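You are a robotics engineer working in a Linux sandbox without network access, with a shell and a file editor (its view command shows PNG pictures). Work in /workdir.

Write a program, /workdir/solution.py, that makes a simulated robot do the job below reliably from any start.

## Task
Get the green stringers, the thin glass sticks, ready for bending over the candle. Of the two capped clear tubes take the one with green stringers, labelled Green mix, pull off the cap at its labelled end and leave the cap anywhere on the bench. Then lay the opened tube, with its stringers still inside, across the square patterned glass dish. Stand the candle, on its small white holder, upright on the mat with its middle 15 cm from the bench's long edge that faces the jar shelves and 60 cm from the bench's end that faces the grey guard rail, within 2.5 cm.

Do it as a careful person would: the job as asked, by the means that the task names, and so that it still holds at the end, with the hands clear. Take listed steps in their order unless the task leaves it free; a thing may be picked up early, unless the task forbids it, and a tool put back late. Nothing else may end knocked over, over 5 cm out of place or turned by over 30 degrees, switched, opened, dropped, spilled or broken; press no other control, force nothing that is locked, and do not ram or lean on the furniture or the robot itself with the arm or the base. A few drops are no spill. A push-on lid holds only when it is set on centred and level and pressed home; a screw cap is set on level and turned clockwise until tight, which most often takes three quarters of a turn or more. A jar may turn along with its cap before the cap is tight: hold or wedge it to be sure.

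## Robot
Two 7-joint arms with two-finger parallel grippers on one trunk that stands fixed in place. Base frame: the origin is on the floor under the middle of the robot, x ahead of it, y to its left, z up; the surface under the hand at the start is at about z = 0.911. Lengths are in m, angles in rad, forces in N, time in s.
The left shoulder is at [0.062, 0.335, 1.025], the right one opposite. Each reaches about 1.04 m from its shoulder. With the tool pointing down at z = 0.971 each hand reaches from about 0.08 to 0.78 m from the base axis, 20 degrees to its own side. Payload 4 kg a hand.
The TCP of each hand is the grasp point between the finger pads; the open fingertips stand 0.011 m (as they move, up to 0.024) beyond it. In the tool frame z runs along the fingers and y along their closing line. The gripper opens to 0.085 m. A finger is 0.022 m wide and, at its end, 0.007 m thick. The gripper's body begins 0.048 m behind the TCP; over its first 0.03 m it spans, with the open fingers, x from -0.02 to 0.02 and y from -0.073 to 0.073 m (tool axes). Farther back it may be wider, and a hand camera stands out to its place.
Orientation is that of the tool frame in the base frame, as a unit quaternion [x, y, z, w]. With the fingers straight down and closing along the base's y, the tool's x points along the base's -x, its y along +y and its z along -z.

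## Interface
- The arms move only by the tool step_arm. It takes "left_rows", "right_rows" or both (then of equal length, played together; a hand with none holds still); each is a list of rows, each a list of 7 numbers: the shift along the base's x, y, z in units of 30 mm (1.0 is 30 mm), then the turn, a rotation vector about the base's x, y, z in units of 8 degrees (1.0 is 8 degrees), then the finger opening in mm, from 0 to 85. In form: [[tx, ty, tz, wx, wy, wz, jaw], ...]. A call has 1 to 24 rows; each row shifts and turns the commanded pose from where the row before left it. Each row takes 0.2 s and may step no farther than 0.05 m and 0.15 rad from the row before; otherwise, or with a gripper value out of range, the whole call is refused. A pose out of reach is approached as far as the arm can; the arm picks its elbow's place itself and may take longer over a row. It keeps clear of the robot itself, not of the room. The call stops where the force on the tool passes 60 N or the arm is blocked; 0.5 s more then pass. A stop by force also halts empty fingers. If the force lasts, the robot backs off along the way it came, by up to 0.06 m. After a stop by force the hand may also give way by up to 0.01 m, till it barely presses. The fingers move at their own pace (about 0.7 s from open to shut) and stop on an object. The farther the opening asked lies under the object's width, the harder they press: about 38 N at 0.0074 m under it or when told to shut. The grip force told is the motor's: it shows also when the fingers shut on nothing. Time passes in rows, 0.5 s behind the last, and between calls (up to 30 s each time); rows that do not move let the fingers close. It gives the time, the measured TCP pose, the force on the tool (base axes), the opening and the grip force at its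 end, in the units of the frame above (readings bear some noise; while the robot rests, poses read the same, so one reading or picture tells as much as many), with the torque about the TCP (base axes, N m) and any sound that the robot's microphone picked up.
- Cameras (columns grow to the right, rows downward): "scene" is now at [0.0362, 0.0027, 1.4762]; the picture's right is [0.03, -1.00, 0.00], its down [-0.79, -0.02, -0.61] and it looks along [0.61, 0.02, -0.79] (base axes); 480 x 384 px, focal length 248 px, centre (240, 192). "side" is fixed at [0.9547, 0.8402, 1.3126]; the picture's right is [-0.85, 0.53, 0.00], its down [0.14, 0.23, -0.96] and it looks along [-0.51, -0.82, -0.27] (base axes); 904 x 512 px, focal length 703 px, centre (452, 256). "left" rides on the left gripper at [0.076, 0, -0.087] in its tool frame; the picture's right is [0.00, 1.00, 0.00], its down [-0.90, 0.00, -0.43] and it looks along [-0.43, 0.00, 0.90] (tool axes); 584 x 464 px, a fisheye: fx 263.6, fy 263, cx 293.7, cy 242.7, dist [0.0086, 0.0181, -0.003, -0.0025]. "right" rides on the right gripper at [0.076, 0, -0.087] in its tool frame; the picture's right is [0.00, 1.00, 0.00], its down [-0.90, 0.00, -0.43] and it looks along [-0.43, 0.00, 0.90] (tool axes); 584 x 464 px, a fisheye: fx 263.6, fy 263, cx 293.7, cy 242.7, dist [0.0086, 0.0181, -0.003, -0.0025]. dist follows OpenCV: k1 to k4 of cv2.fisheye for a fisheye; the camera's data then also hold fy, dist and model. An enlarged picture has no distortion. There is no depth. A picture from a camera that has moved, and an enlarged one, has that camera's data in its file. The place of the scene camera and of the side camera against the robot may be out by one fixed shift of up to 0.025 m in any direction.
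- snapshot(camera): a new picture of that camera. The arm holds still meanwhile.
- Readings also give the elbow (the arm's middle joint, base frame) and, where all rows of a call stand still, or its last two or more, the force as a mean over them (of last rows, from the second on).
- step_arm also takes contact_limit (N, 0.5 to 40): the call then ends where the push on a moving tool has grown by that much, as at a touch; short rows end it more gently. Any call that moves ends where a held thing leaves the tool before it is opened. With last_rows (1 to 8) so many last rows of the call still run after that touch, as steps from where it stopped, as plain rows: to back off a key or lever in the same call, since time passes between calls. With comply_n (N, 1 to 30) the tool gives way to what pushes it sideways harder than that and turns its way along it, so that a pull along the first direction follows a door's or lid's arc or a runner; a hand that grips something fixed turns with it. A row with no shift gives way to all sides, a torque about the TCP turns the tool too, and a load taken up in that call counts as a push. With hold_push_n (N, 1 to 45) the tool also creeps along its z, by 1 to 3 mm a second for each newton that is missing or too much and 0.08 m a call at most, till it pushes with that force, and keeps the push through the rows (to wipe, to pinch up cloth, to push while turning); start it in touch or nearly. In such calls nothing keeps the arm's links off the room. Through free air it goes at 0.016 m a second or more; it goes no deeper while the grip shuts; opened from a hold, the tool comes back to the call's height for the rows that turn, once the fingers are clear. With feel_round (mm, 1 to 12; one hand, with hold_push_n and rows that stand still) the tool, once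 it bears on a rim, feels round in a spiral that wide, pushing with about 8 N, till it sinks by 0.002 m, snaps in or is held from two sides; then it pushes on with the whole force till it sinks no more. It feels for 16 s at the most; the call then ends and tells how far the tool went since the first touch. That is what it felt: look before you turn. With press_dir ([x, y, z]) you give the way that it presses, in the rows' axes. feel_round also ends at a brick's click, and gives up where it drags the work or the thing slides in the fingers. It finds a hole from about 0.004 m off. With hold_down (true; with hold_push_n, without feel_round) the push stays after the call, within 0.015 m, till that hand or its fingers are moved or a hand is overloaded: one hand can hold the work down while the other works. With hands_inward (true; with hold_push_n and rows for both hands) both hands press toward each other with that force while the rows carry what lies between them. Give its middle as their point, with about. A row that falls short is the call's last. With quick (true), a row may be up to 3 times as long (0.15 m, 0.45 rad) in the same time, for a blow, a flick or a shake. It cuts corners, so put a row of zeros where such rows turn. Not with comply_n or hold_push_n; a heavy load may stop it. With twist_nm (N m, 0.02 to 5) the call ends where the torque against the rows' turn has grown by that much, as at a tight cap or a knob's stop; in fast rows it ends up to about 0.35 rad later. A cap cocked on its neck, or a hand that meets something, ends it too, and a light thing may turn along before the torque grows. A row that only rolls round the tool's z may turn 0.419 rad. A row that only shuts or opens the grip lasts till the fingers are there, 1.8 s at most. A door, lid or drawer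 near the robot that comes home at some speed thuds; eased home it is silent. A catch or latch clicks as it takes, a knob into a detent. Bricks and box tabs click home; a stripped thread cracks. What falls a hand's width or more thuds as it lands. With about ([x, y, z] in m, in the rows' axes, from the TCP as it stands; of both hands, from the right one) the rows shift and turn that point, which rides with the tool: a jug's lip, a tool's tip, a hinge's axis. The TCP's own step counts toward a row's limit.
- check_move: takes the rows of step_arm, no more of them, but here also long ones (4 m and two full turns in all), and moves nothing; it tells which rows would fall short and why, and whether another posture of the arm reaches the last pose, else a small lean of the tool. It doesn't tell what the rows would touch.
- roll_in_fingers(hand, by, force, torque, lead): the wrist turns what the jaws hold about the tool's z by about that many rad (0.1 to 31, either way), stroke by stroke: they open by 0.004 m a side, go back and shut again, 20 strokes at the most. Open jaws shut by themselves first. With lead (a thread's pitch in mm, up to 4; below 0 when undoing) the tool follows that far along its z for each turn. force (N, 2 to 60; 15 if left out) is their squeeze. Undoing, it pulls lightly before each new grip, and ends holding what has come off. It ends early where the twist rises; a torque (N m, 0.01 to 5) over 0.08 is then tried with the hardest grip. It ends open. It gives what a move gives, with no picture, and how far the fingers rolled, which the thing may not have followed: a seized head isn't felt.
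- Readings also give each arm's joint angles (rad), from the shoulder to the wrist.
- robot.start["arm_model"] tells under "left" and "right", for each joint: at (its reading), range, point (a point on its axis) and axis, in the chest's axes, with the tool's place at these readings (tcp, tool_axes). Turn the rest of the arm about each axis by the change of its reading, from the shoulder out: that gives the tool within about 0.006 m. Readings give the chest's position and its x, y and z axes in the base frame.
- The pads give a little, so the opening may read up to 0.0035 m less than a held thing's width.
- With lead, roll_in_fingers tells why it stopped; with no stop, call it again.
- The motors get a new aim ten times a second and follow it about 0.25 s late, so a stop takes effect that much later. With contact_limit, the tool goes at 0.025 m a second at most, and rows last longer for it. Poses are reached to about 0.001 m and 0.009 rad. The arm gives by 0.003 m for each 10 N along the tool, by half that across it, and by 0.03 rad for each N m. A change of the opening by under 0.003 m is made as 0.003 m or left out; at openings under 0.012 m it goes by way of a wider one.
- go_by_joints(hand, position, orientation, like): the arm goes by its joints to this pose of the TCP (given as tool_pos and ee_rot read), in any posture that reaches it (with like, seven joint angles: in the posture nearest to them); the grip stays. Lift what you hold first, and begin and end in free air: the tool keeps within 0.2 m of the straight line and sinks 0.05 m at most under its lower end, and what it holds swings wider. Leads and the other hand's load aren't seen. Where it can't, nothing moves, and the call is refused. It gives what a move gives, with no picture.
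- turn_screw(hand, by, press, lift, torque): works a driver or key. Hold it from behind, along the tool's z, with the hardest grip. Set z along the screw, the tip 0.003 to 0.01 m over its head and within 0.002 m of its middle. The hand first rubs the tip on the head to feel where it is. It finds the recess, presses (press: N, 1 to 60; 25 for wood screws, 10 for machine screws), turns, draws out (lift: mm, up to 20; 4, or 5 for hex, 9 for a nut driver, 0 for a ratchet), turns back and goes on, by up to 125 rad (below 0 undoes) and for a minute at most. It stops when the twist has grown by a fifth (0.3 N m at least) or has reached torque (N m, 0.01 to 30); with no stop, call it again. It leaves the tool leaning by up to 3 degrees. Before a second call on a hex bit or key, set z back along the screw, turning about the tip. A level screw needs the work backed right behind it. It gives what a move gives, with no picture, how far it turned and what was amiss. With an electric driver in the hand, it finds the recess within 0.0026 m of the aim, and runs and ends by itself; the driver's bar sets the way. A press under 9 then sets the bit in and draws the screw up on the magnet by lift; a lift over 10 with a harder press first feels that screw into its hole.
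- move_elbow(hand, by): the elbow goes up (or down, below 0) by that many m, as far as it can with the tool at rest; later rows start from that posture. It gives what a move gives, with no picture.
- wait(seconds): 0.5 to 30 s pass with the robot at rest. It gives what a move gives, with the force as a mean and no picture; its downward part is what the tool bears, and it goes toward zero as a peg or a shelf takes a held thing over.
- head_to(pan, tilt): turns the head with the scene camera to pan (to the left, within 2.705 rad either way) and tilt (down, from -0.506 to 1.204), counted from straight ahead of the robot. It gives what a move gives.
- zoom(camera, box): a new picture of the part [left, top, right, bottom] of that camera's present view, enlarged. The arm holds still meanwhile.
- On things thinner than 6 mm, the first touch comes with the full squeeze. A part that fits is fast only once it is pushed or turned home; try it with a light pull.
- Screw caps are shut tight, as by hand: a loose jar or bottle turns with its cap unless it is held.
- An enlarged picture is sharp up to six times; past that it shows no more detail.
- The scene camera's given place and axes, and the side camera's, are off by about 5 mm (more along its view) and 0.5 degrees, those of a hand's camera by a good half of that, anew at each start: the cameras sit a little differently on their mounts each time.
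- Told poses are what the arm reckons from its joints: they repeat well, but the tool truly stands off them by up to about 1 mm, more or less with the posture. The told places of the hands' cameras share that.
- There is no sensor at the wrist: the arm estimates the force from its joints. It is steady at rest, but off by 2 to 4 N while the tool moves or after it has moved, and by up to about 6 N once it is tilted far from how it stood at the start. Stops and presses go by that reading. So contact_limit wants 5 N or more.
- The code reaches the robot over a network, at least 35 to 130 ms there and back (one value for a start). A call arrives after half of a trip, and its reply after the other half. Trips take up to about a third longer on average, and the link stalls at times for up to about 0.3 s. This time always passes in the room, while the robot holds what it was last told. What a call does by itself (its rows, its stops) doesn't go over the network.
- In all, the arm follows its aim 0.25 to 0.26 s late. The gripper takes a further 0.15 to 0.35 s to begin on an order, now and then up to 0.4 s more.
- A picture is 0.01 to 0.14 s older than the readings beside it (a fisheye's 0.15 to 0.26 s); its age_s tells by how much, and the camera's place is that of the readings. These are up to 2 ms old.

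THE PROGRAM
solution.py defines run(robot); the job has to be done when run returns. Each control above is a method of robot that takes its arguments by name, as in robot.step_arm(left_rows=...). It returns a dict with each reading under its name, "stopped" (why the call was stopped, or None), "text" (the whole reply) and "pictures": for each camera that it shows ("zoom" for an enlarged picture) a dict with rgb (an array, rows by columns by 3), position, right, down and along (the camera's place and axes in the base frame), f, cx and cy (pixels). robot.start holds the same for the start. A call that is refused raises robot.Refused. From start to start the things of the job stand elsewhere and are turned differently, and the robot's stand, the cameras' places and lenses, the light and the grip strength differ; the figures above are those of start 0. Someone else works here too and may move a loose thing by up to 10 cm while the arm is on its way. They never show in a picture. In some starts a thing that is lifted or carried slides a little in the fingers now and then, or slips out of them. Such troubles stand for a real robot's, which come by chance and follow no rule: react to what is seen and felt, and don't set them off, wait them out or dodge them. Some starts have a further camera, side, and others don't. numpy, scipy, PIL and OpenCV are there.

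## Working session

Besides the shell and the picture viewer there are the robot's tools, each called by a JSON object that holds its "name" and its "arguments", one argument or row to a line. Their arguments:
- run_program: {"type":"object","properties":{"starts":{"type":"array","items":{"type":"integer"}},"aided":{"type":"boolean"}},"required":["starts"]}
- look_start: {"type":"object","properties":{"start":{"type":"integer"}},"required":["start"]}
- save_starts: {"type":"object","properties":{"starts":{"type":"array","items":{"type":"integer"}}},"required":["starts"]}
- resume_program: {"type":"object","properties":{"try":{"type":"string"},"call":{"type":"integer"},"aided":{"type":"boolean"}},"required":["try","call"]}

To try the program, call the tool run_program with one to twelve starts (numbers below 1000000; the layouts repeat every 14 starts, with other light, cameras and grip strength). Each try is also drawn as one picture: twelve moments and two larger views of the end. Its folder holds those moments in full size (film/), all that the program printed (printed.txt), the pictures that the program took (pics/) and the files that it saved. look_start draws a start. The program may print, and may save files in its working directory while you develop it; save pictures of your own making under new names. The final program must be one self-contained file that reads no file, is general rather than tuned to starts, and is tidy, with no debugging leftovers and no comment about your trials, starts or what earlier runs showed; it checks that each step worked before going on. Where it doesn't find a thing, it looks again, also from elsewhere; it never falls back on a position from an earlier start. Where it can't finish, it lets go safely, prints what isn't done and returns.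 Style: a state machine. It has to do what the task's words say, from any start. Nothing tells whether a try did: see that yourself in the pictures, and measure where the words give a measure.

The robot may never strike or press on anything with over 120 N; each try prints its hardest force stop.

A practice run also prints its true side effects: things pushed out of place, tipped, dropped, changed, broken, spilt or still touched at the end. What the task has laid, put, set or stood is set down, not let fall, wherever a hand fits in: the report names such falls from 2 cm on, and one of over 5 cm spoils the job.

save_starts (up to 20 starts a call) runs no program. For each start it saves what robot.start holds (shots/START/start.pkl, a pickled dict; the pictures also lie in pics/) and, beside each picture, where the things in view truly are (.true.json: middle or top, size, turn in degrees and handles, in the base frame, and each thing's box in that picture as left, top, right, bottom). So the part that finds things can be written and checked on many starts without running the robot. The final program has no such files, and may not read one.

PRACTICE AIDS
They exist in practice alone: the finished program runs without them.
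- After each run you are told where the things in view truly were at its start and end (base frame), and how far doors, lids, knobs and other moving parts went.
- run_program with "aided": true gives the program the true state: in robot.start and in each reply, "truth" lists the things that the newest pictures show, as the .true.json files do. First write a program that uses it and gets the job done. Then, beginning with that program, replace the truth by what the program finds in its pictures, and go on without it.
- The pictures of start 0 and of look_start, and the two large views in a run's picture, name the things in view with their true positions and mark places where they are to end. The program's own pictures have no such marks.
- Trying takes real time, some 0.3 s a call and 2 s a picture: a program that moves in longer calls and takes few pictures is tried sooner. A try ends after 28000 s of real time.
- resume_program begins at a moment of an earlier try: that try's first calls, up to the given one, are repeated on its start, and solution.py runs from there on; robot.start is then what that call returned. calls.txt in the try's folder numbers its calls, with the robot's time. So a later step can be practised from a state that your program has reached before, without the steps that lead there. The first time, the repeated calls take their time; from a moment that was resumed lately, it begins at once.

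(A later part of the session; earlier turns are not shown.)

View /workdir/pics/all_scene.png

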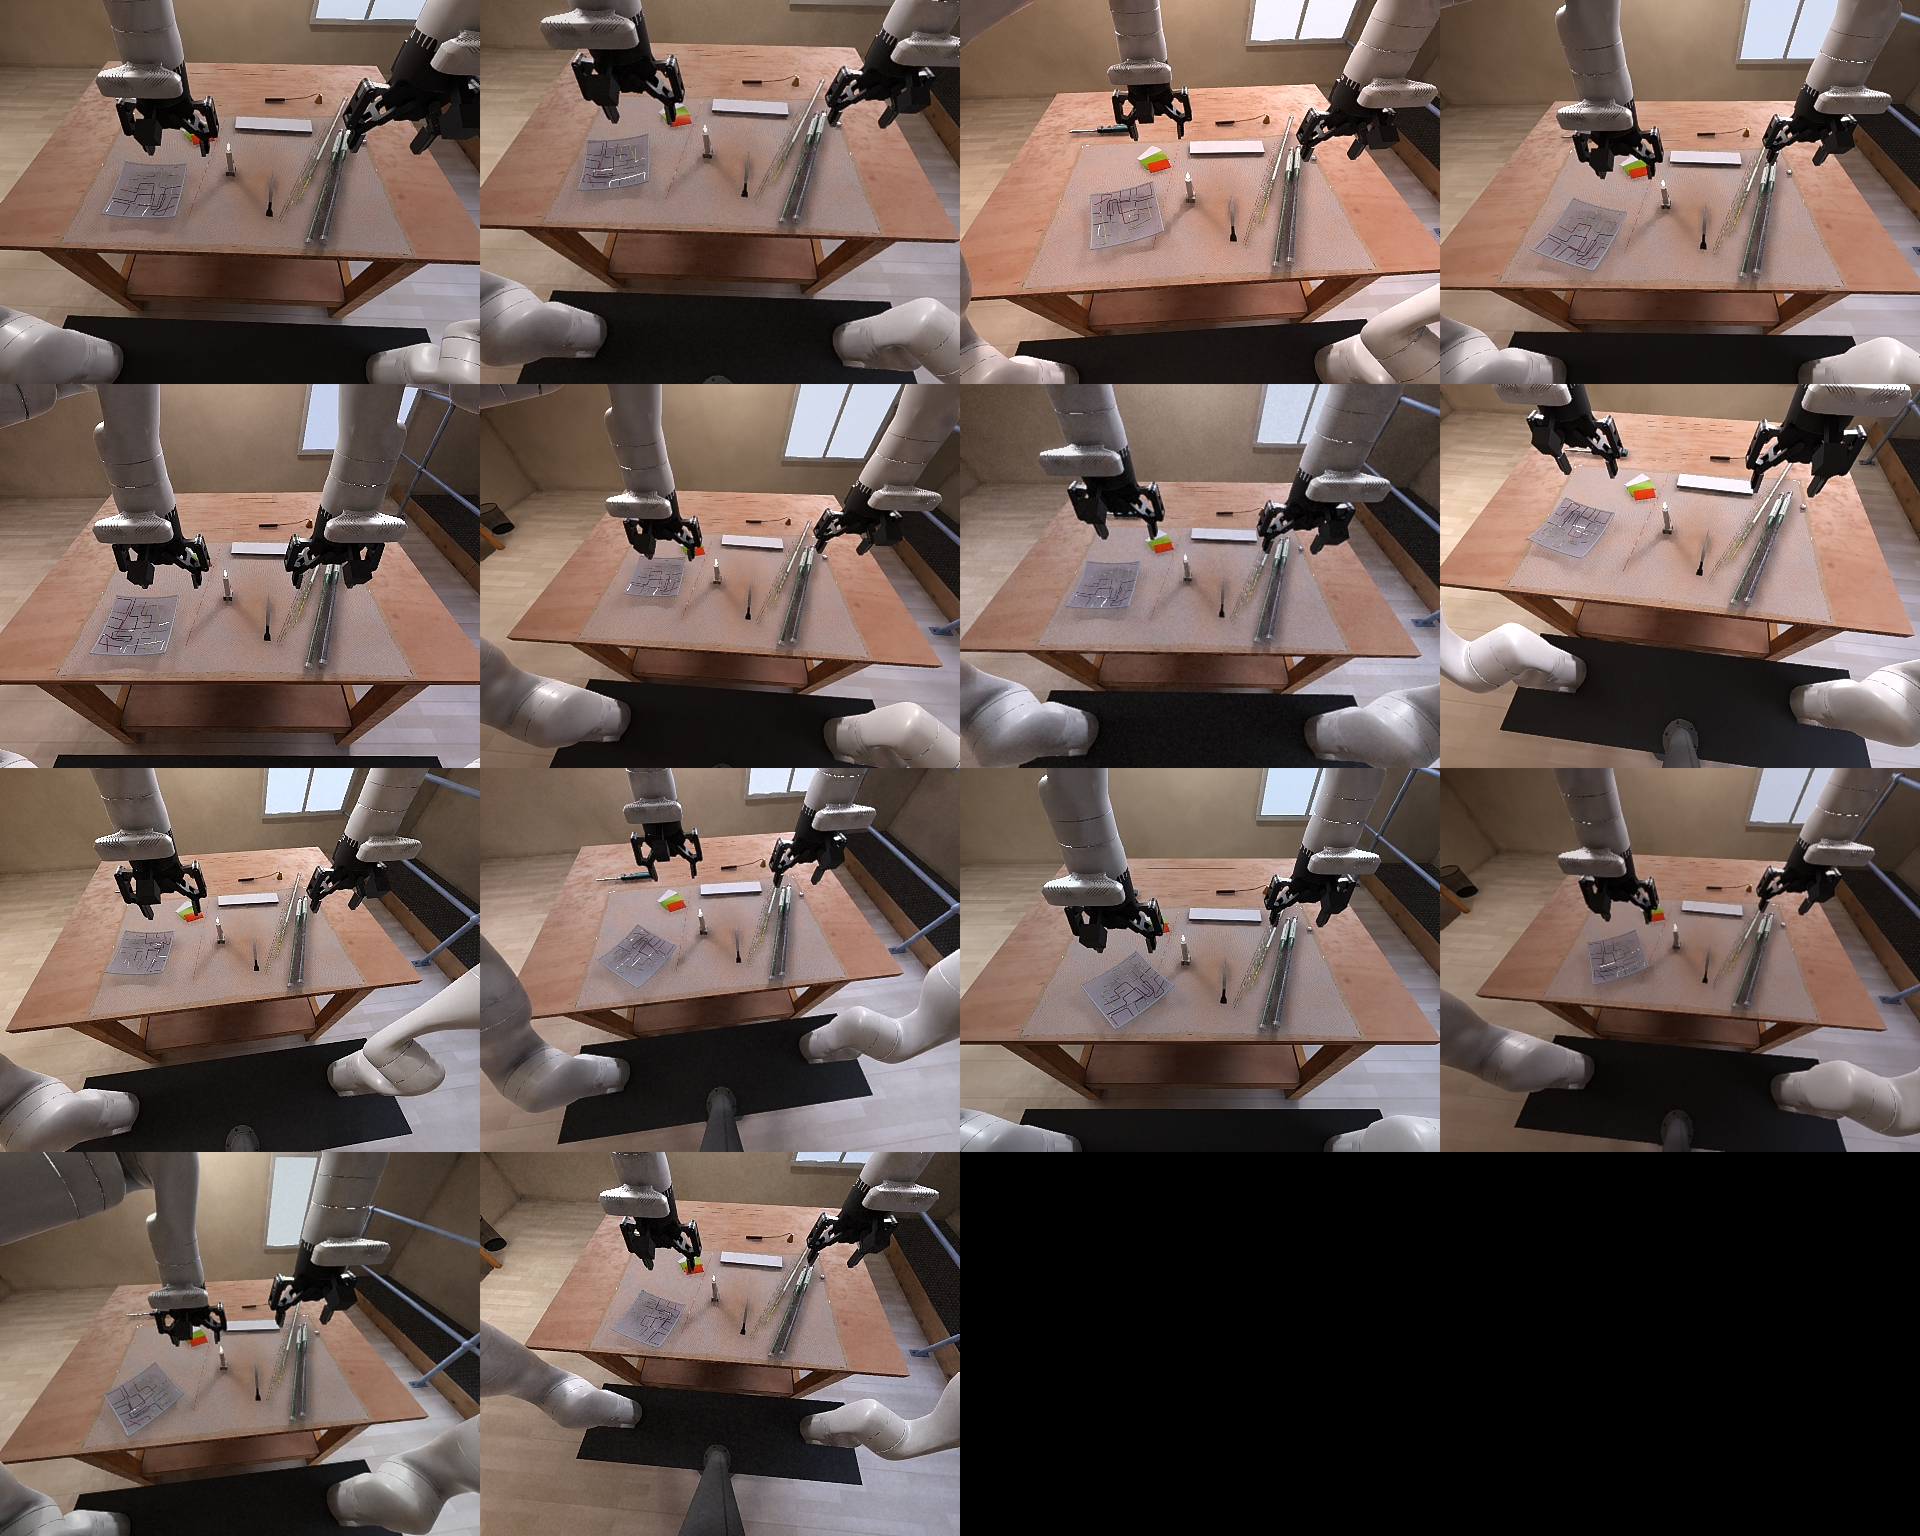

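```bash
cd /workdir; mkdir -p dev; cat > dev/base.py <<'EOF'
import numpy as np, cv2
from scipy.spatial.transform import Rotation as Rot

def down_rot(yaw):
    """fingers down; yaw 0: closing along base y."""
    return Rot.from_euler('z', yaw) * Rot.from_quat([0, 1, 0, 0])

class R:
    def __init__(s, robot):
        s.r = robot; s.last = robot.start; s.jaw = {'left': 85, 'right': 85}
    def pose(s, h):
        return np.array(s.last[h+'_tool_pos']), Rot.from_quat(s.last[h+'_ee_rot'])
    def rows(s, h, p, q=None, jaw=None, step=0.04, turn=0.13, n=None):
        p0, q0 = s.pose(h)
        if jaw is not None: s.jaw[h] = jaw
        d = np.array(p) - p0
        w = (q * q0.inv()).as_rotvec() if q is not None else np.zeros(3)
        n = n or max(1, int(np.ceil(max(np.linalg.norm(d)/step, np.linalg.norm(w)/turn))))
        return [list(d/n/0.03) + list(np.degrees(w)/n/8) + [s.jaw[h]]] * n
    def move(s, h, p, q=None, jaw=None, step=0.04, turn=0.13, **kw):
        rows = s.rows(h, p, q, jaw, step, turn)
        for i in range(0, len(rows), 24):
            s.last = s.r.step_arm(**{h+'_rows': [[float(v) for v in r] for r in rows[i:i+24]]}, **kw)
            if s.last['stopped']: break
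        s.rep(h)
        return s.last
    def grip(s, h, jaw):
        s.jaw[h] = jaw
        s.last = s.r.step_arm(**{h+'_rows': [[0,0,0,0,0,0,jaw]]})
        s.rep(h)
    def rep(s, h):
        l = s.last
        print(h, l['clock'], l[h+'_tool_pos'], l[h+'_ee_rot'], 'F', l[h+'_wrist_force'], 'M', l[h+'_moment'], 'w', l[h+'_grip_width'], l[h+'_finger_force'], 'stop', l['stopped'], list(l.get('pictures') or []))
EOF
cat dev/base.py > solution.py; cat >> solution.py <<'EOF'
def run(robot):
    r = R(robot)
    r.move('left', [0.35, 0.45, 1.2])
    print(r.last['text'])
    r.move('right', [0.35, -0.5, 1.2])
    x = robot.zoom(camera='scene', box=[300, 110, 380, 174]); print(x['text']); print({k:v for k,v in x['pictures']['zoom'].items() if k!='rgb'}, x['pictures']['zoom']['rgb'].shape)
    robot.zoom(camera='scene', box=[290, 190, 370, 254])
    robot.zoom(camera='scene', box=[190, 130, 270, 194])
    robot.zoom(camera='scene', box=[90, 140, 200, 228])
    robot.zoom(camera='side', box=[340, 260, 490, 370])
    robot.zoom(camera='side', box=[180, 250, 330, 335])
    robot.snapshot(camera='scene')
    r.move('right', [0.66, -0.30, 1.03], down_rot(np.radians(-21)))
    robot.snapshot(camera='right')
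    x = robot.zoom(camera='right', box=[200, 150, 400, 310]); print(x['text']); print({k:v for k,v in x['pictures']['zoom'].items() if k!='rgb'}, x['pictures']['zoom']['rgb'].shape)
    r.move('right', [0.5, -0.23, 1.03])
    robot.snapshot(camera='right')
    robot.zoom(camera='right', box=[200, 150, 400, 310])
    r.move('right', [0.32, -0.16, 1.03])
    robot.snapshot(camera='right')
    robot.zoom(camera='right', box=[200, 150, 400, 310])
    r.move('left', [0.44, 0.27, 1.08])
    robot.snapshot(camera='left')
    r.move('left', [0.44, 0.05, 1.08])
    robot.snapshot(camera='left')
    robot.zoom(camera='left', box=[200, 230, 400, 390])
EOF
```

```text
(no output)
```

{"name": "run_program", "arguments": {
  "starts": [0],
  "aided": true
}}

```text
start 0: the program ran to its end; ended at 20 s after 23 calls; force stops 0; side effects: none; picture: runs/002_start0/film.png
truly, at the start (base frame, m): stringer tube middle [0.508, -0.226, 0.921], turned 69.0 degrees; fused glass dish middle [0.447, 0.27, 0.923], turned -1.0 degrees; kiln post middle [0.524, 0.05, 0.92], turned 87.0 degrees; mesh mat top [0.55, 0.01, 0.911], turned 90.0 degrees; stringer section middle [0.444, 0.139, 0.912], turned to -0.0 degrees (shut 0.0, open 135.0); candle middle [0.524, 0.052, 0.968], turned 90.0 degrees; stringer section middle [0.477, 0.134, 0.912], turned to -0.0 degrees (shut 0.0, open 135.0); stringer section middle [0.509, 0.129, 0.912], turned to -0.0 degrees (shut 0.0, open 135.0); stringer section middle [0.541, 0.124, 0.912], turned to -0.0 degrees (shut 0.0, open 135.0); tweezers middle [0.457, -0.064, 0.912], turned -6.0 degrees; tweezers arm middle [0.469, -0.065, 0.916], turned to -0.0 degrees (shut 0.0, open 4.0); glass stringer middle [0.573,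 0.119, 0.912], turned -9.0 degrees; stringer section middle [0.491, -0.161, 0.914], turned to 0.0 degrees (shut 0.0, open 135.0); stringer bundle middle [0.506, -0.226, 0.92], turned 69.0 degrees; stringer tube middle [0.517, -0.258, 0.921], turned 70.0 degrees; stringer section middle [0.606, 0.114, 0.912], turned to -0.0 degrees (shut 0.0, open 135.0)
truly, at the end (base frame, m): stringer tube middle [0.508, -0.226, 0.921], turned 69.0 degrees; fused glass dish middle [0.447, 0.27, 0.923], turned -1.0 degrees; kiln post middle [0.524, 0.05, 0.92], turned 87.0 degrees; mesh mat top [0.55, 0.01, 0.911], turned 90.0 degrees; candle middle [0.524, 0.052, 0.968], turned 90.0 degrees; stringer section middle [0.375, -0.095, 0.912], turned to -0.0 degrees (shut 0.0, open 135.0); stringer section middle [0.382, -0.092, 0.912], turned to 0.0 degrees (shut 0.0, open 135.0); stringer section middle [0.393, -0.09, 0.911], turned to -0.0 degrees (shut 0.0, open 135.0); stringer section middle [0.411, -0.112, 0.912], turned to -0.0 degrees (shut 0.0, open 135.0); stringer section middle [0.418, -0.109, 0.912], turned to 0.0 degrees (shut 0.0, open 135.0); stringer section middle [0.434, -0.137, 0.914], turned to -0.0 degrees (shut 0.0, open 135.0); stringer section middle [0.428, -0.107, 0.911], turned to -0.0 degrees (shut 0.0, open 135.0); stringer section middle [0.451, -0.147, 0.914], turned to 0.0 degrees (shut 0.0, open 135.0); stringer section middle [0.447, -0.13, 0.912], turned to -0.0 degrees (shut 0.0, open 135.0); stringer section middle [0.455, -0.126, 0.912], turned to -0.0 degrees (shut 0.0, open 135.0); stringer section middle [0.465, -0.157, 0.914], turned to -0.0 degrees (shut 0.0, open 135.0)
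truly, parts that move: stringer section turns from 0 (shut) to 135 (open) degrees: -0 at the start, -0 to -0 on the way, -0 at the end; stringer section turns from 0 (shut) to 135 (open) degrees: -0 at the start, -0 to -0 on the way, -0 at the end; stringer section turns from 0 (shut) to 135 (open) degrees: -0 at the start, -0 to -0 on the way, -0 at the end; stringer section turns from 0 (shut) to 135 (open) degrees: -0 at the start, -0 to -0 on the way, -0 at the end; tweezers arm turns from 0 (shut) to 4 (open) degrees: -0 at the start, -0 to -0 on the way, -0 at the end; stringer section turns from 0 (shut) to 135 (open) degrees: 0 at the start, 0 to 0 on the way, 0 at the end; stringer section turns from 0 (shut) to 135 (open) degrees: -0 at the start, -0 to -0 on the way, -0 at the end; stringer section turns from 0 (shut) to 135 (open) degrees: 0 at the start, 0 to 0 on the way, 0 at the end
left 4.0 [0.3499, 0.4506, 1.1994] [0.001, 1.0, -0.003, -0.001] F [0.4, -2.4, -1.9] M [0.3, -0.08, 0.04] w 0.0851 0.1 stop None []
clock: 4.0
left_tool_pos: [0.3499, 0.4506, 1.1994]
left_ee_rot: [0.001, 1.0, -0.003, -0.001]
left_wrist_force: [0.4, -2.4, -1.9]
left_moment: [0.3, -0.08, 0.04]
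left_grip_width: 0.0851
left_finger_force: 0.1
left_joint angles: [1.447, -0.384, 1.274, 1.379, 0.379, 1.861, 3.061]
left_elbow: [0.0511, 0.482, 1.4171]
right_tool_pos: [0.3205, -0.1964, 1.2092]
right_ee_rot: [-0.001, 1.0, 0.001, 0.0]
right_wrist_force: [-0.4, 0.1, 0.4]
right_moment: [-0.12, -0.1, -0.09]
right_grip_width: 0.0851
right_finger_force: 0.0
right_joint angles: [1.014, -0.052, 0.508, 1.381, 0.026, 1.805, 2.641]
right_elbow: [0.0549, -0.349, 1.445]
left joints allow a turn about the tool's z of: [0.349, -6.283]
chest position: [-0.0001, -0.0, 1.025]
chest axes: [[1.0, 0.0, 0.0], [0.0, 1.0, 0.0], [0.0, 0.0, 1.0]]
head pan, tilt: [0.03, 0.913]
right 7.1 [0.3506, -0.4988, 1.1995] [-0.001, 1.0, 0.0, 0.0] F [-3.0, 1.2, -0.9] M [-0.28, -0.54, -0.31] w 0.0851 0.1 stop None []
6.00 times; it has an f, cx and cy of its own
{'position': array([0.0362, 0.0027, 1.4762]), 'right': array([ 0.0289, -0.9996,  0.    ]), 'down': array([-0.7913, -0.0229, -0.611 ]), 'along': array([ 0.6107,  0.0176, -0.7917]), 'f': 1490.4, 'cx': -360.0, 'cy': 492.0, 'age_s': 0.048} (384, 480, 3)
right 11.5 [0.6593, -0.3007, 1.0303] [0.182, 0.983, 0.0, -0.001] F [-0.6, 0.4, -0.1] M [-0.14, -0.09, -0.19] w 0.0851 0.0 stop None []
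2.66 times; it has an f, cx and cy of its own
{'position': array([ 0.5893, -0.2728,  1.1172]), 'right': array([ 0.3598,  0.9331, -0.    ]), 'down': array([ 0.8426, -0.3249,  0.4297]), 'along': array([ 0.4008, -0.1546, -0.903 ]), 'f': 702.2, 'cx': 271.5, 'cy': 331.4, 'age_s': 0.226} (584, 584, 3)
right 14.0 [0.5004, -0.2295, 1.0298] [0.183, 0.983, 0.0, -0.001] F [-2.3, 1.2, -0.1] M [-0.03, -0.34, -0.2] w 0.0851 0.0 stop None []
right 15.8 [0.3193, -0.1603, 1.0295] [0.183, 0.983, -0.001, 0.002] F [0.9, 0.5, 1.9] M [0.14, -0.12, -0.35] w 0.0851 0.0 stop None []
left 17.9 [0.4398, 0.2696, 1.0807] [0.0, 1.0, 0.001, -0.001] F [-0.1, -1.0, -1.1] M [0.02, -0.04, 0.14] w 0.0851 0.1 stop None []
left 20.1 [0.4395, 0.0501, 1.0805] [0.0, 1.0, 0.001, 0.001] F [2.4, -0.4, -0.5] M [-0.02, 0.37, 0.24] w 0.0851 0.1 stop None []
```

```bash
cd /workdir; ls -R runs/002_start0 | head -80; cat runs/002_start0/calls.txt
cat > dev/mont.py <<'EOF'
import sys
from PIL import Image, ImageDraw
def mont(out, files, cols=3, w=None):
    ims=[Image.open(f).convert('RGB') for f in files]
    if w: ims=[i.resize((w,int(i.height*w/i.width))) for i in ims]
    W=max(i.width for i in ims); H=max(i.height for i in ims)
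    rows=(len(ims)+cols-1)//cols
    M=Image.new('RGB',(W*cols,H*rows))
    d=ImageDraw.Draw(M)
    for k,i in enumerate(ims):
        M.paste(i,((k%cols)*W,(k//cols)*H)); d.text(((k%cols)*W+3,(k//cols)*H+3),files[k][-32:],fill=(255,255,0))
    M.save(out)
if __name__=='__main__':
    mont(sys.argv[1], sys.argv[4:], int(sys.argv[2]), int(sys.argv[3]) or None)
EOF
```

```text
runs/002_start0:
calls.txt
film
film.png
pics
printed.txt
solution.py

runs/002_start0/film:
00_0s.png
01_0s.png
02_7s.png
03_7s.png
04_8s.png
05_8s.png
06_14s.png
07_14s.png
08_20s.png
09_20s.png
10_20s.png
11_20s.png

runs/002_start0/pics:
000_left.json
000_left.png
000_right.json
000_right.png
000_scene.json
000_scene.png
000_side.json
000_side.png
004_zoom.json
004_zoom.png
005_zoom.json
005_zoom.png
006_zoom.json
006_zoom.png
007_zoom.json
007_zoom.png
008_zoom.json
008_zoom.png
009_zoom.json
009_zoom.png
010_scene.json
010_scene.png
012_right.json
012_right.png
013_zoom.json
013_zoom.png
016_right.json
016_right.png
017_zoom.json
017_zoom.png
019_right.json
019_right.png
020_zoom.json
020_zoom.png
022_left.json
022_left.png
025_left.json
025_left.png
026_zoom.json
026_zoom.png
1 4.0 s step_arm
2 7.1 s step_arm
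3 7.2 s zoom
4 7.3 s zoom
5 7.4 s zoom
6 7.5 s zoom
7 7.5 s zoom
8 7.7 s zoom
9 7.8 s snapshot
10 11.5 s step_arm
11 11.6 s snapshot
12 11.7 s zoom
13 14.0 s step_arm
14 14.1 s snapshot
15 14.2 s zoom
16 15.8 s step_arm
17 15.9 s snapshot
18 16.0 s zoom
19 17.9 s step_arm
20 18.0 s snapshot
21 20.1 s step_arm
22 20.1 s snapshot
23 20.2 s zoom
```

```bash
cd /workdir; P=runs/002_start0/pics; python3 dev/mont.py pics/m1.png 3 600 $P/004_zoom.png $P/005_zoom.png $P/006_zoom.png $P/007_zoom.png $P/008_zoom.png $P/009_zoom.png;  python3 dev/mont.py pics/m2.png 3 0 $P/012_right.png $P/016_right.png $P/019_right.png $P/013_zoom.png $P/017_zoom.png $P/020_zoom.png $P/022_left.png $P/025_left.png $P/026_zoom.png
```

```text
(no output)
```

View /workdir/pics/m1.png

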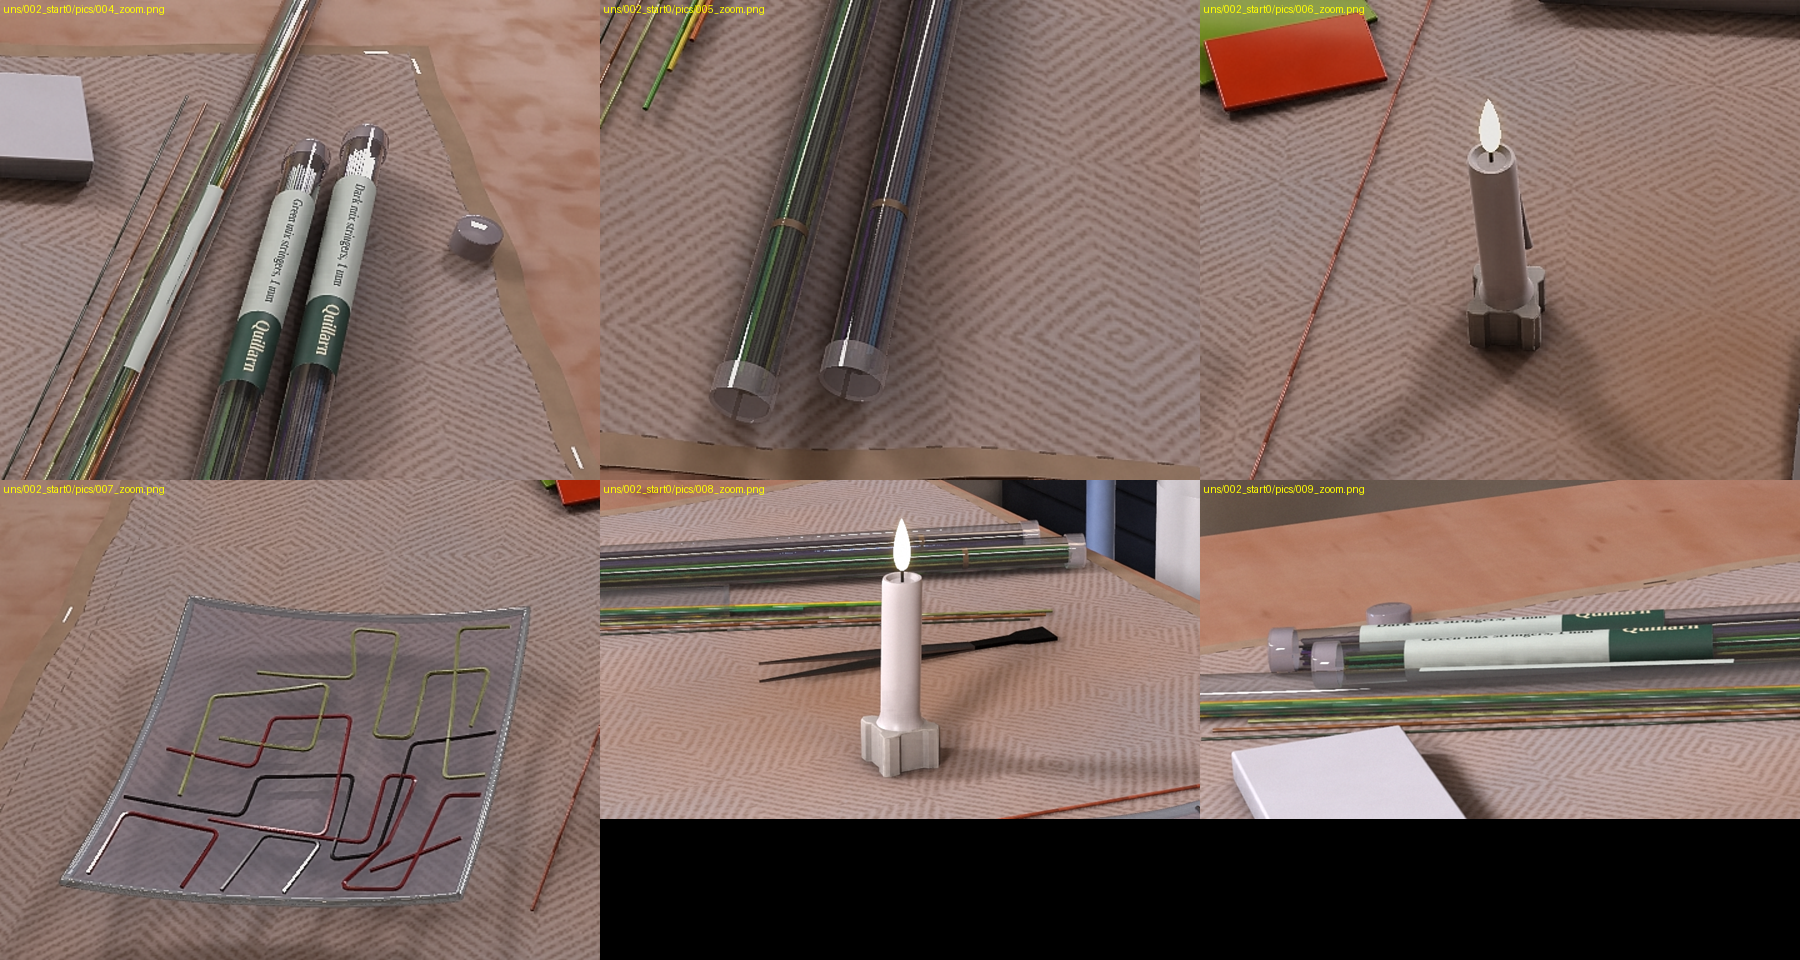

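View /workdir/pics/m2.png

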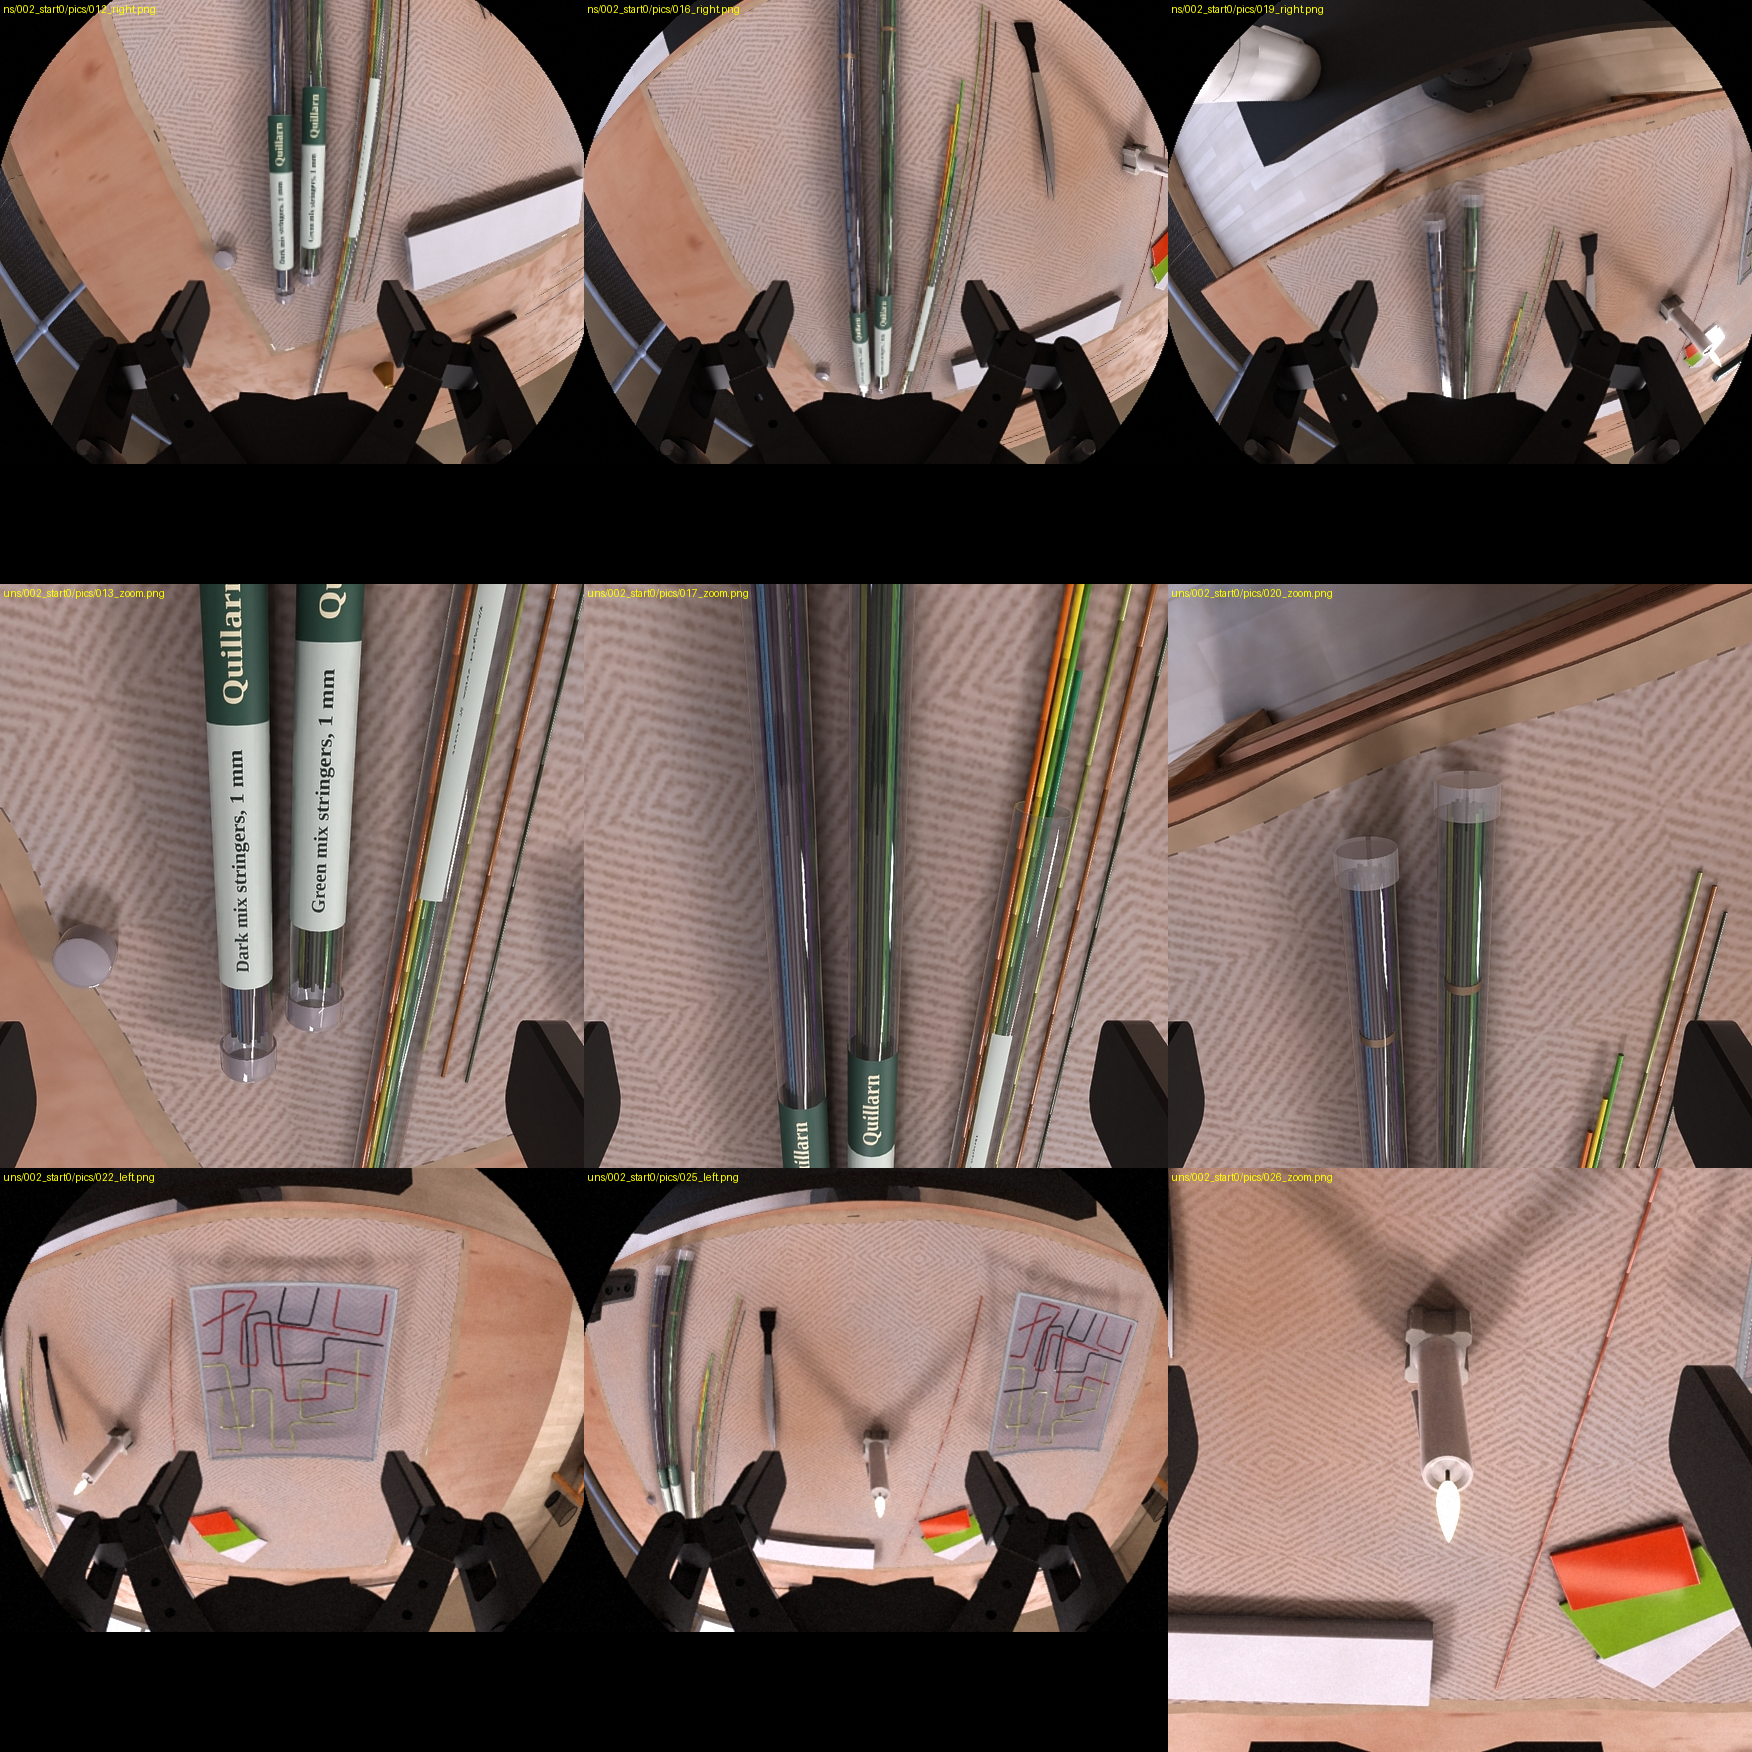

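```bash
cd /workdir; cat > dev/base.py <<'EOF'
import numpy as np, cv2
from scipy.spatial.transform import Rotation as Rot
rad=np.radians
def tool(heading, lean=0.0):
    """camera side (tool x) toward heading; fingers lean toward heading."""
    return Rot.from_euler('z', heading) * Rot.from_euler('y', -lean) * Rot.from_euler('x', np.pi)

class R:
    def __init__(s, robot):
        s.r = robot; s.last = robot.start; s.jaw = {'left': 85, 'right': 85}
    def pose(s, h):
        return np.array(s.last[h+'_tool_pos']), Rot.from_quat(s.last[h+'_ee_rot'])
    def rows(s, h, p, q=None, jaw=None, step=0.04, turn=0.13, n=None):
        p0, q0 = s.pose(h)
        if jaw is not None: s.jaw[h] = jaw
        d = np.array(p) - p0
        w = (q * q0.inv()).as_rotvec() if q is not None else np.zeros(3)
        n = n or max(1, int(np.ceil(max(np.linalg.norm(d)/step, np.linalg.norm(w)/turn))))
        return [list(d/n/0.03) + list(np.degrees(w)/n/8) + [s.jaw[h]]] * n
    def move(s, h, p, q=None, jaw=None, step=0.04, turn=0.13, **kw):
        rows = s.rows(h, p, q, jaw, step, turn)
        for i in range(0, len(rows), 24):
            s.last = s.r.step_arm(**{h+'_rows': [[float(v) for v in r] for r in rows[i:i+24]]}, **kw)
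            if s.last['stopped']: break
        s.rep(h, p, q)
        return s.last
    def shift(s,h,d,n=1,**kw):
        s.last = s.r.step_arm(**{h+'_rows': [[d[0]/n/.03,d[1]/n/.03,d[2]/n/.03,0,0,0,s.jaw[h]]]*n}, **kw); s.rep(h)
    def grip(s, h, jaw):
        s.jaw[h] = jaw
        s.last = s.r.step_arm(**{h+'_rows': [[0,0,0,0,0,0,jaw]]})
        s.rep(h)
    def rep(s, h, p=None, q=None):
        l = s.last
        e = '' if p is None else 'err %s'%np.round((s.pose(h)[0]-p)*1000,1)
        if q is not None: e+=' %s'%np.round(np.degrees((s.pose(h)[1]*q.inv()).as_rotvec()),1)
        print(h, l['clock'], l[h+'_tool_pos'], e, 'F', l[h+'_wrist_force'], 'M', l[h+'_moment'], 'w', l[h+'_grip_width'], l[h+'_finger_force'], 'J', l[h+'_joint angles'], 'stop', l['stopped'], l.get('sound',''))
    def truth(s, cam='scene', names=('tube','cap','bundle','candle','post','dish')):
        x = s.r.snapshot(camera=cam)
        t = x.get('truth') or []
        if isinstance(t, dict): print('truth keys', list(t)); t = t.get('things', [])
        for k in t:
            if any(n in k['name'] for n in names): print('   T', k['name'], k.get('centre'), k.get('size'), k.get('yaw'), k.get('tilt'), k.get('foot_top_z'))
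        return t
EOF
cat dev/base.py > solution.py; cat >> solution.py <<'EOF'
def run(robot):
    r = R(robot)
    print(type(robot.start.get('truth')))
    r.move('right', [0.38, -0.5, 1.2], tool(rad(100)))
    r.move('right', [0.38, -0.55, 1.2], tool(rad(60)))
    r.move('left', [0.42, 0.1, 1.2], tool(rad(-100)))
    r.move('left', [0.42, 0.0, 1.2], tool(rad(-21)))
    robot.snapshot(camera='left')
    psi = rad(-21); lean = rad(20); q = tool(psi, lean)
    c = np.array([0.508, -0.226, 0.921]); z = q.apply([0,0,1]); y=q.apply([0,1,0])
    tip = c + [0,0,-0.004]
    p = tip - z*0.023
    r.move('left', p + [0,0,0.1], q, jaw=24)
    r.move('left', p + [0,0,0.025], q)
    r.move('left', p + [0,0,0.025], q)
    robot.snapshot(camera='left')
    robot.zoom(camera='left', box=[220,230,370,380])
    r.move('left', p, q, step=0.005, contact_limit=8)
    robot.snapshot(camera='left')
    robot.zoom(camera='side', box=[260,220,410,330])
    r.grip('left', 0)
    r.truth()
    r.move('left', p + [0,0,0.04], q, step=0.01)
    r.truth('left')
    print(robot.wait(seconds=1)['text'])
    q2 = tool(rad(-90), lean)
    r.move('left', [0.40,-0.14,p[2]+0.04], q2, step=0.02, turn=0.08)
    r.truth('side'); r.truth('scene')
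    r.move('right', [0.40,-0.42,1.05], tool(rad(90), rad(65)), jaw=45)
    r.truth('right'); r.truth('scene')
EOF
```

```text
(no output)
```

{"name": "run_program", "arguments": {
  "starts": [0],
  "aided": true
}}

```text
start 0: the program ran to its end; ended at 28 s after 24 calls; force stops 0; side effects: tube is still touched; picture: runs/003_start0/film.png
truly, at the start (base frame, m): stringer tube middle [0.508, -0.226, 0.921], turned 69.0 degrees; fused glass dish middle [0.447, 0.27, 0.923], turned -1.0 degrees; kiln post middle [0.524, 0.05, 0.92], turned 87.0 degrees; mesh mat top [0.55, 0.01, 0.911], turned 90.0 degrees; stringer section middle [0.444, 0.139, 0.912], turned to -0.0 degrees (shut 0.0, open 135.0); candle middle [0.524, 0.052, 0.968], turned 90.0 degrees; stringer section middle [0.477, 0.134, 0.912], turned to -0.0 degrees (shut 0.0, open 135.0); stringer section middle [0.509, 0.129, 0.912], turned to -0.0 degrees (shut 0.0, open 135.0); stringer section middle [0.541, 0.124, 0.912], turned to -0.0 degrees (shut 0.0, open 135.0); tweezers middle [0.457, -0.064, 0.912], turned -6.0 degrees; tweezers arm middle [0.469, -0.065, 0.916], turned to -0.0 degrees (shut 0.0, open 4.0); glass stringer middle [0.573, 0.119, 0.912], turned -9.0 degrees; stringer section middle [0.491, -0.161, 0.914], turned to 0.0 degrees (shut 0.0, open 135.0); stringer bundle middle [0.506, -0.226, 0.92], turned 69.0 degrees; stringer tube middle [0.517, -0.258, 0.921], turned 70.0 degrees; stringer section middle [0.606, 0.114, 0.912], turned to -0.0 degrees (shut 0.0, open 135.0)
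truly, at the end (base frame, m): stringer tube middle [0.401, -0.148, 0.953], turned 0.0 degrees; fused glass dish middle [0.447, 0.27, 0.923], turned -1.0 degrees; kiln post middle [0.524, 0.05, 0.92], turned 87.0 degrees; mesh mat top [0.55, 0.01, 0.911], turned 90.0 degrees; stringer bundle middle [0.401, -0.146, 0.952], turned 0.0 degrees; stringer section middle [0.434, -0.137, 0.914], turned to -0.0 degrees (shut 0.0, open 135.0); stringer section middle [0.411, -0.112, 0.912], turned to -0.0 degrees (shut 0.0, open 135.0); stringer section middle [0.418, -0.109, 0.912], turned to 0.0 degrees (shut 0.0, open 135.0); stringer section middle [0.428, -0.107, 0.911], turned to -0.0 degrees (shut 0.0, open 135.0); stringer section middle [0.451, -0.147, 0.914], turned to 0.0 degrees (shut 0.0, open 135.0); stringer section middle [0.447, -0.13, 0.912], turned to -0.0 degrees (shut 0.0, open 135.0); stringer section middle [0.455, -0.126, 0.912], turned to -0.0 degrees (shut 0.0, open 135.0); stringer section middle [0.465, -0.157, 0.914], turned to -0.0 degrees (shut 0.0, open 135.0); stringer section middle [0.464, -0.124, 0.911], turned to 0.0 degrees (shut 0.0, open 135.0); stringer section middle [0.469, -0.154, 0.914], turned to -0.0 degrees (shut 0.0, open 135.0); stringer section middle [0.482, -0.147, 0.912], turned to -0.0 degrees (shut 0.0, open 135.0)
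truly, parts that move: stringer section turns from 0 (shut) to 135 (open) degrees: -0 at the start, -0 to -0 on the way, -0 at the end; stringer section turns from 0 (shut) to 135 (open) degrees: -0 at the start, -0 to -0 on the way, -0 at the end; stringer section turns from 0 (shut) to 135 (open) degrees: -0 at the start, -0 to -0 on the way, -0 at the end; stringer section turns from 0 (shut) to 135 (open) degrees: -0 at the start, -0 to -0 on the way, -0 at the end; tweezers arm turns from 0 (shut) to 4 (open) degrees: -0 at the start, -0 to -0 on the way, -0 at the end; stringer section turns from 0 (shut) to 135 (open) degrees: 0 at the start, 0 to 0 on the way, 0 at the end; stringer section turns from 0 (shut) to 135 (open) degrees: -0 at the start, -0 to -0 on the way, -0 at the end; stringer section turns from 0 (shut) to 135 (open) degrees: -0 at the start, -0 to -0 on the way, -0 at the end
ot: [0.968, -0.179, 0.172, 0.032]
left_wrist_force: [1.7, -0.9, -1.5]
left_mean force: [1.61, -0.86, -1.51]
left_moment: [0.01, 0.16, -0.07]
left_grip_width: 0.0159
left_finger_force: 37.9
left_joint angles: [1.019, 0.815, 0.087, 0.897, 0.145, 1.143, -0.642]
left_elbow: [0.225, 0.072, 1.313]
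right_tool_pos: [0.3804, -0.55, 1.2]
right_ee_rot: [0.865, 0.502, -0.001, 0.0]
right_wrist_force: [-1.0, 2.0, -0.8]
right_mean force: [-1.03, 1.98, -0.87]
right_moment: [-0.25, -0.08, -0.15]
right_grip_width: 0.0851
right_finger_force: 0.1
right_joint angles: [0.211, 0.319, 1.255, 1.168, -0.312, 1.859, 1.986]
right_elbow: [0.1968, -0.3111, 1.4221]
chest position: [-0.0001, -0.0, 1.025]
chest axes: [[1.0, 0.0, 0.0], [0.0, 1.0, 0.0], [0.0, 0.0, 1.0]]
head pan, tilt: [0.03, 0.913]
left 25.2 [0.401, -0.14, 0.9785] err [ 1.   0.  -0.1] [ 0.1 -0.5  0.1] F [0.6, -0.3, -2.4] M [-0.03, 0.12, 0.18] w 0.0159 37.8 J [0.536, 0.565, -0.468, 1.44, 0.049, 0.904, 0.641] stop None 
   T stringer tube [0.401, -0.147, 0.953] [0.02, 0.02, 0.447] 0.0 90 [0.942, 0.963]
   T fused glass dish [0.447, 0.27, 0.923] [0.179, 0.181, 0.025] -1.0 0 [0.911, 0.936]
   T kiln post [0.524, 0.05, 0.92] [0.028, 0.028, 0.019] 87.0 0 [0.911, 0.93]
   T stringer bundle [0.401, -0.146, 0.952] [0.012, 0.012, 0.43] 0.0 90 [0.945, 0.958]
   T stringer tube [0.401, -0.147, 0.953] [0.02, 0.02, 0.447] 0.0 90 [0.942, 0.963]
   T fused glass dish [0.447, 0.27, 0.923] [0.179, 0.181, 0.025] -1.0 0 [0.911, 0.936]
   T kiln post [0.524, 0.05, 0.92] [0.028, 0.028, 0.019] 87.0 0 [0.911, 0.93]
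   T stringer bundle [0.401, -0.146, 0.952] [0.012, 0.012, 0.43] 0.0 90 [0.945, 0.958]
right 27.9 [0.4006, -0.4198, 1.0505] err [0.6 0.2 0.5] [ 0.1 -0.1 -0. ] F [-2.1, 1.3, 1.6] M [-0.56, -0.12, -0.14] w 0.0451 0.0 J [-0.6, 0.646, 0.37, 1.578, -0.784, 1.995, 2.677] stop None 
   T stringer tube [0.401, -0.148, 0.953] [0.02, 0.02, 0.447] 0.0 90 [0.942, 0.963]
   T fused glass dish [0.447, 0.27, 0.923] [0.179, 0.181, 0.025] -1.0 0 [0.911, 0.936]
   T kiln post [0.524, 0.05, 0.92] [0.028, 0.028, 0.019] 87.0 0 [0.911, 0.93]
   T stringer bundle [0.401, -0.146, 0.952] [0.012, 0.012, 0.43] 0.0 90 [0.945, 0.958]
   T stringer tube [0.401, -0.148, 0.953] [0.02, 0.02, 0.447] 0.0 90 [0.942, 0.963]
   T fused glass dish [0.447, 0.27, 0.923] [0.179, 0.181, 0.025] -1.0 0 [0.911, 0.936]
   T kiln post [0.524, 0.05, 0.92] [0.028, 0.028, 0.019] 87.0 0 [0.911, 0.93]
   T stringer bundle [0.401, -0.146, 0.952] [0.012, 0.012, 0.43] 0.0 90 [0.945, 0.958]
```

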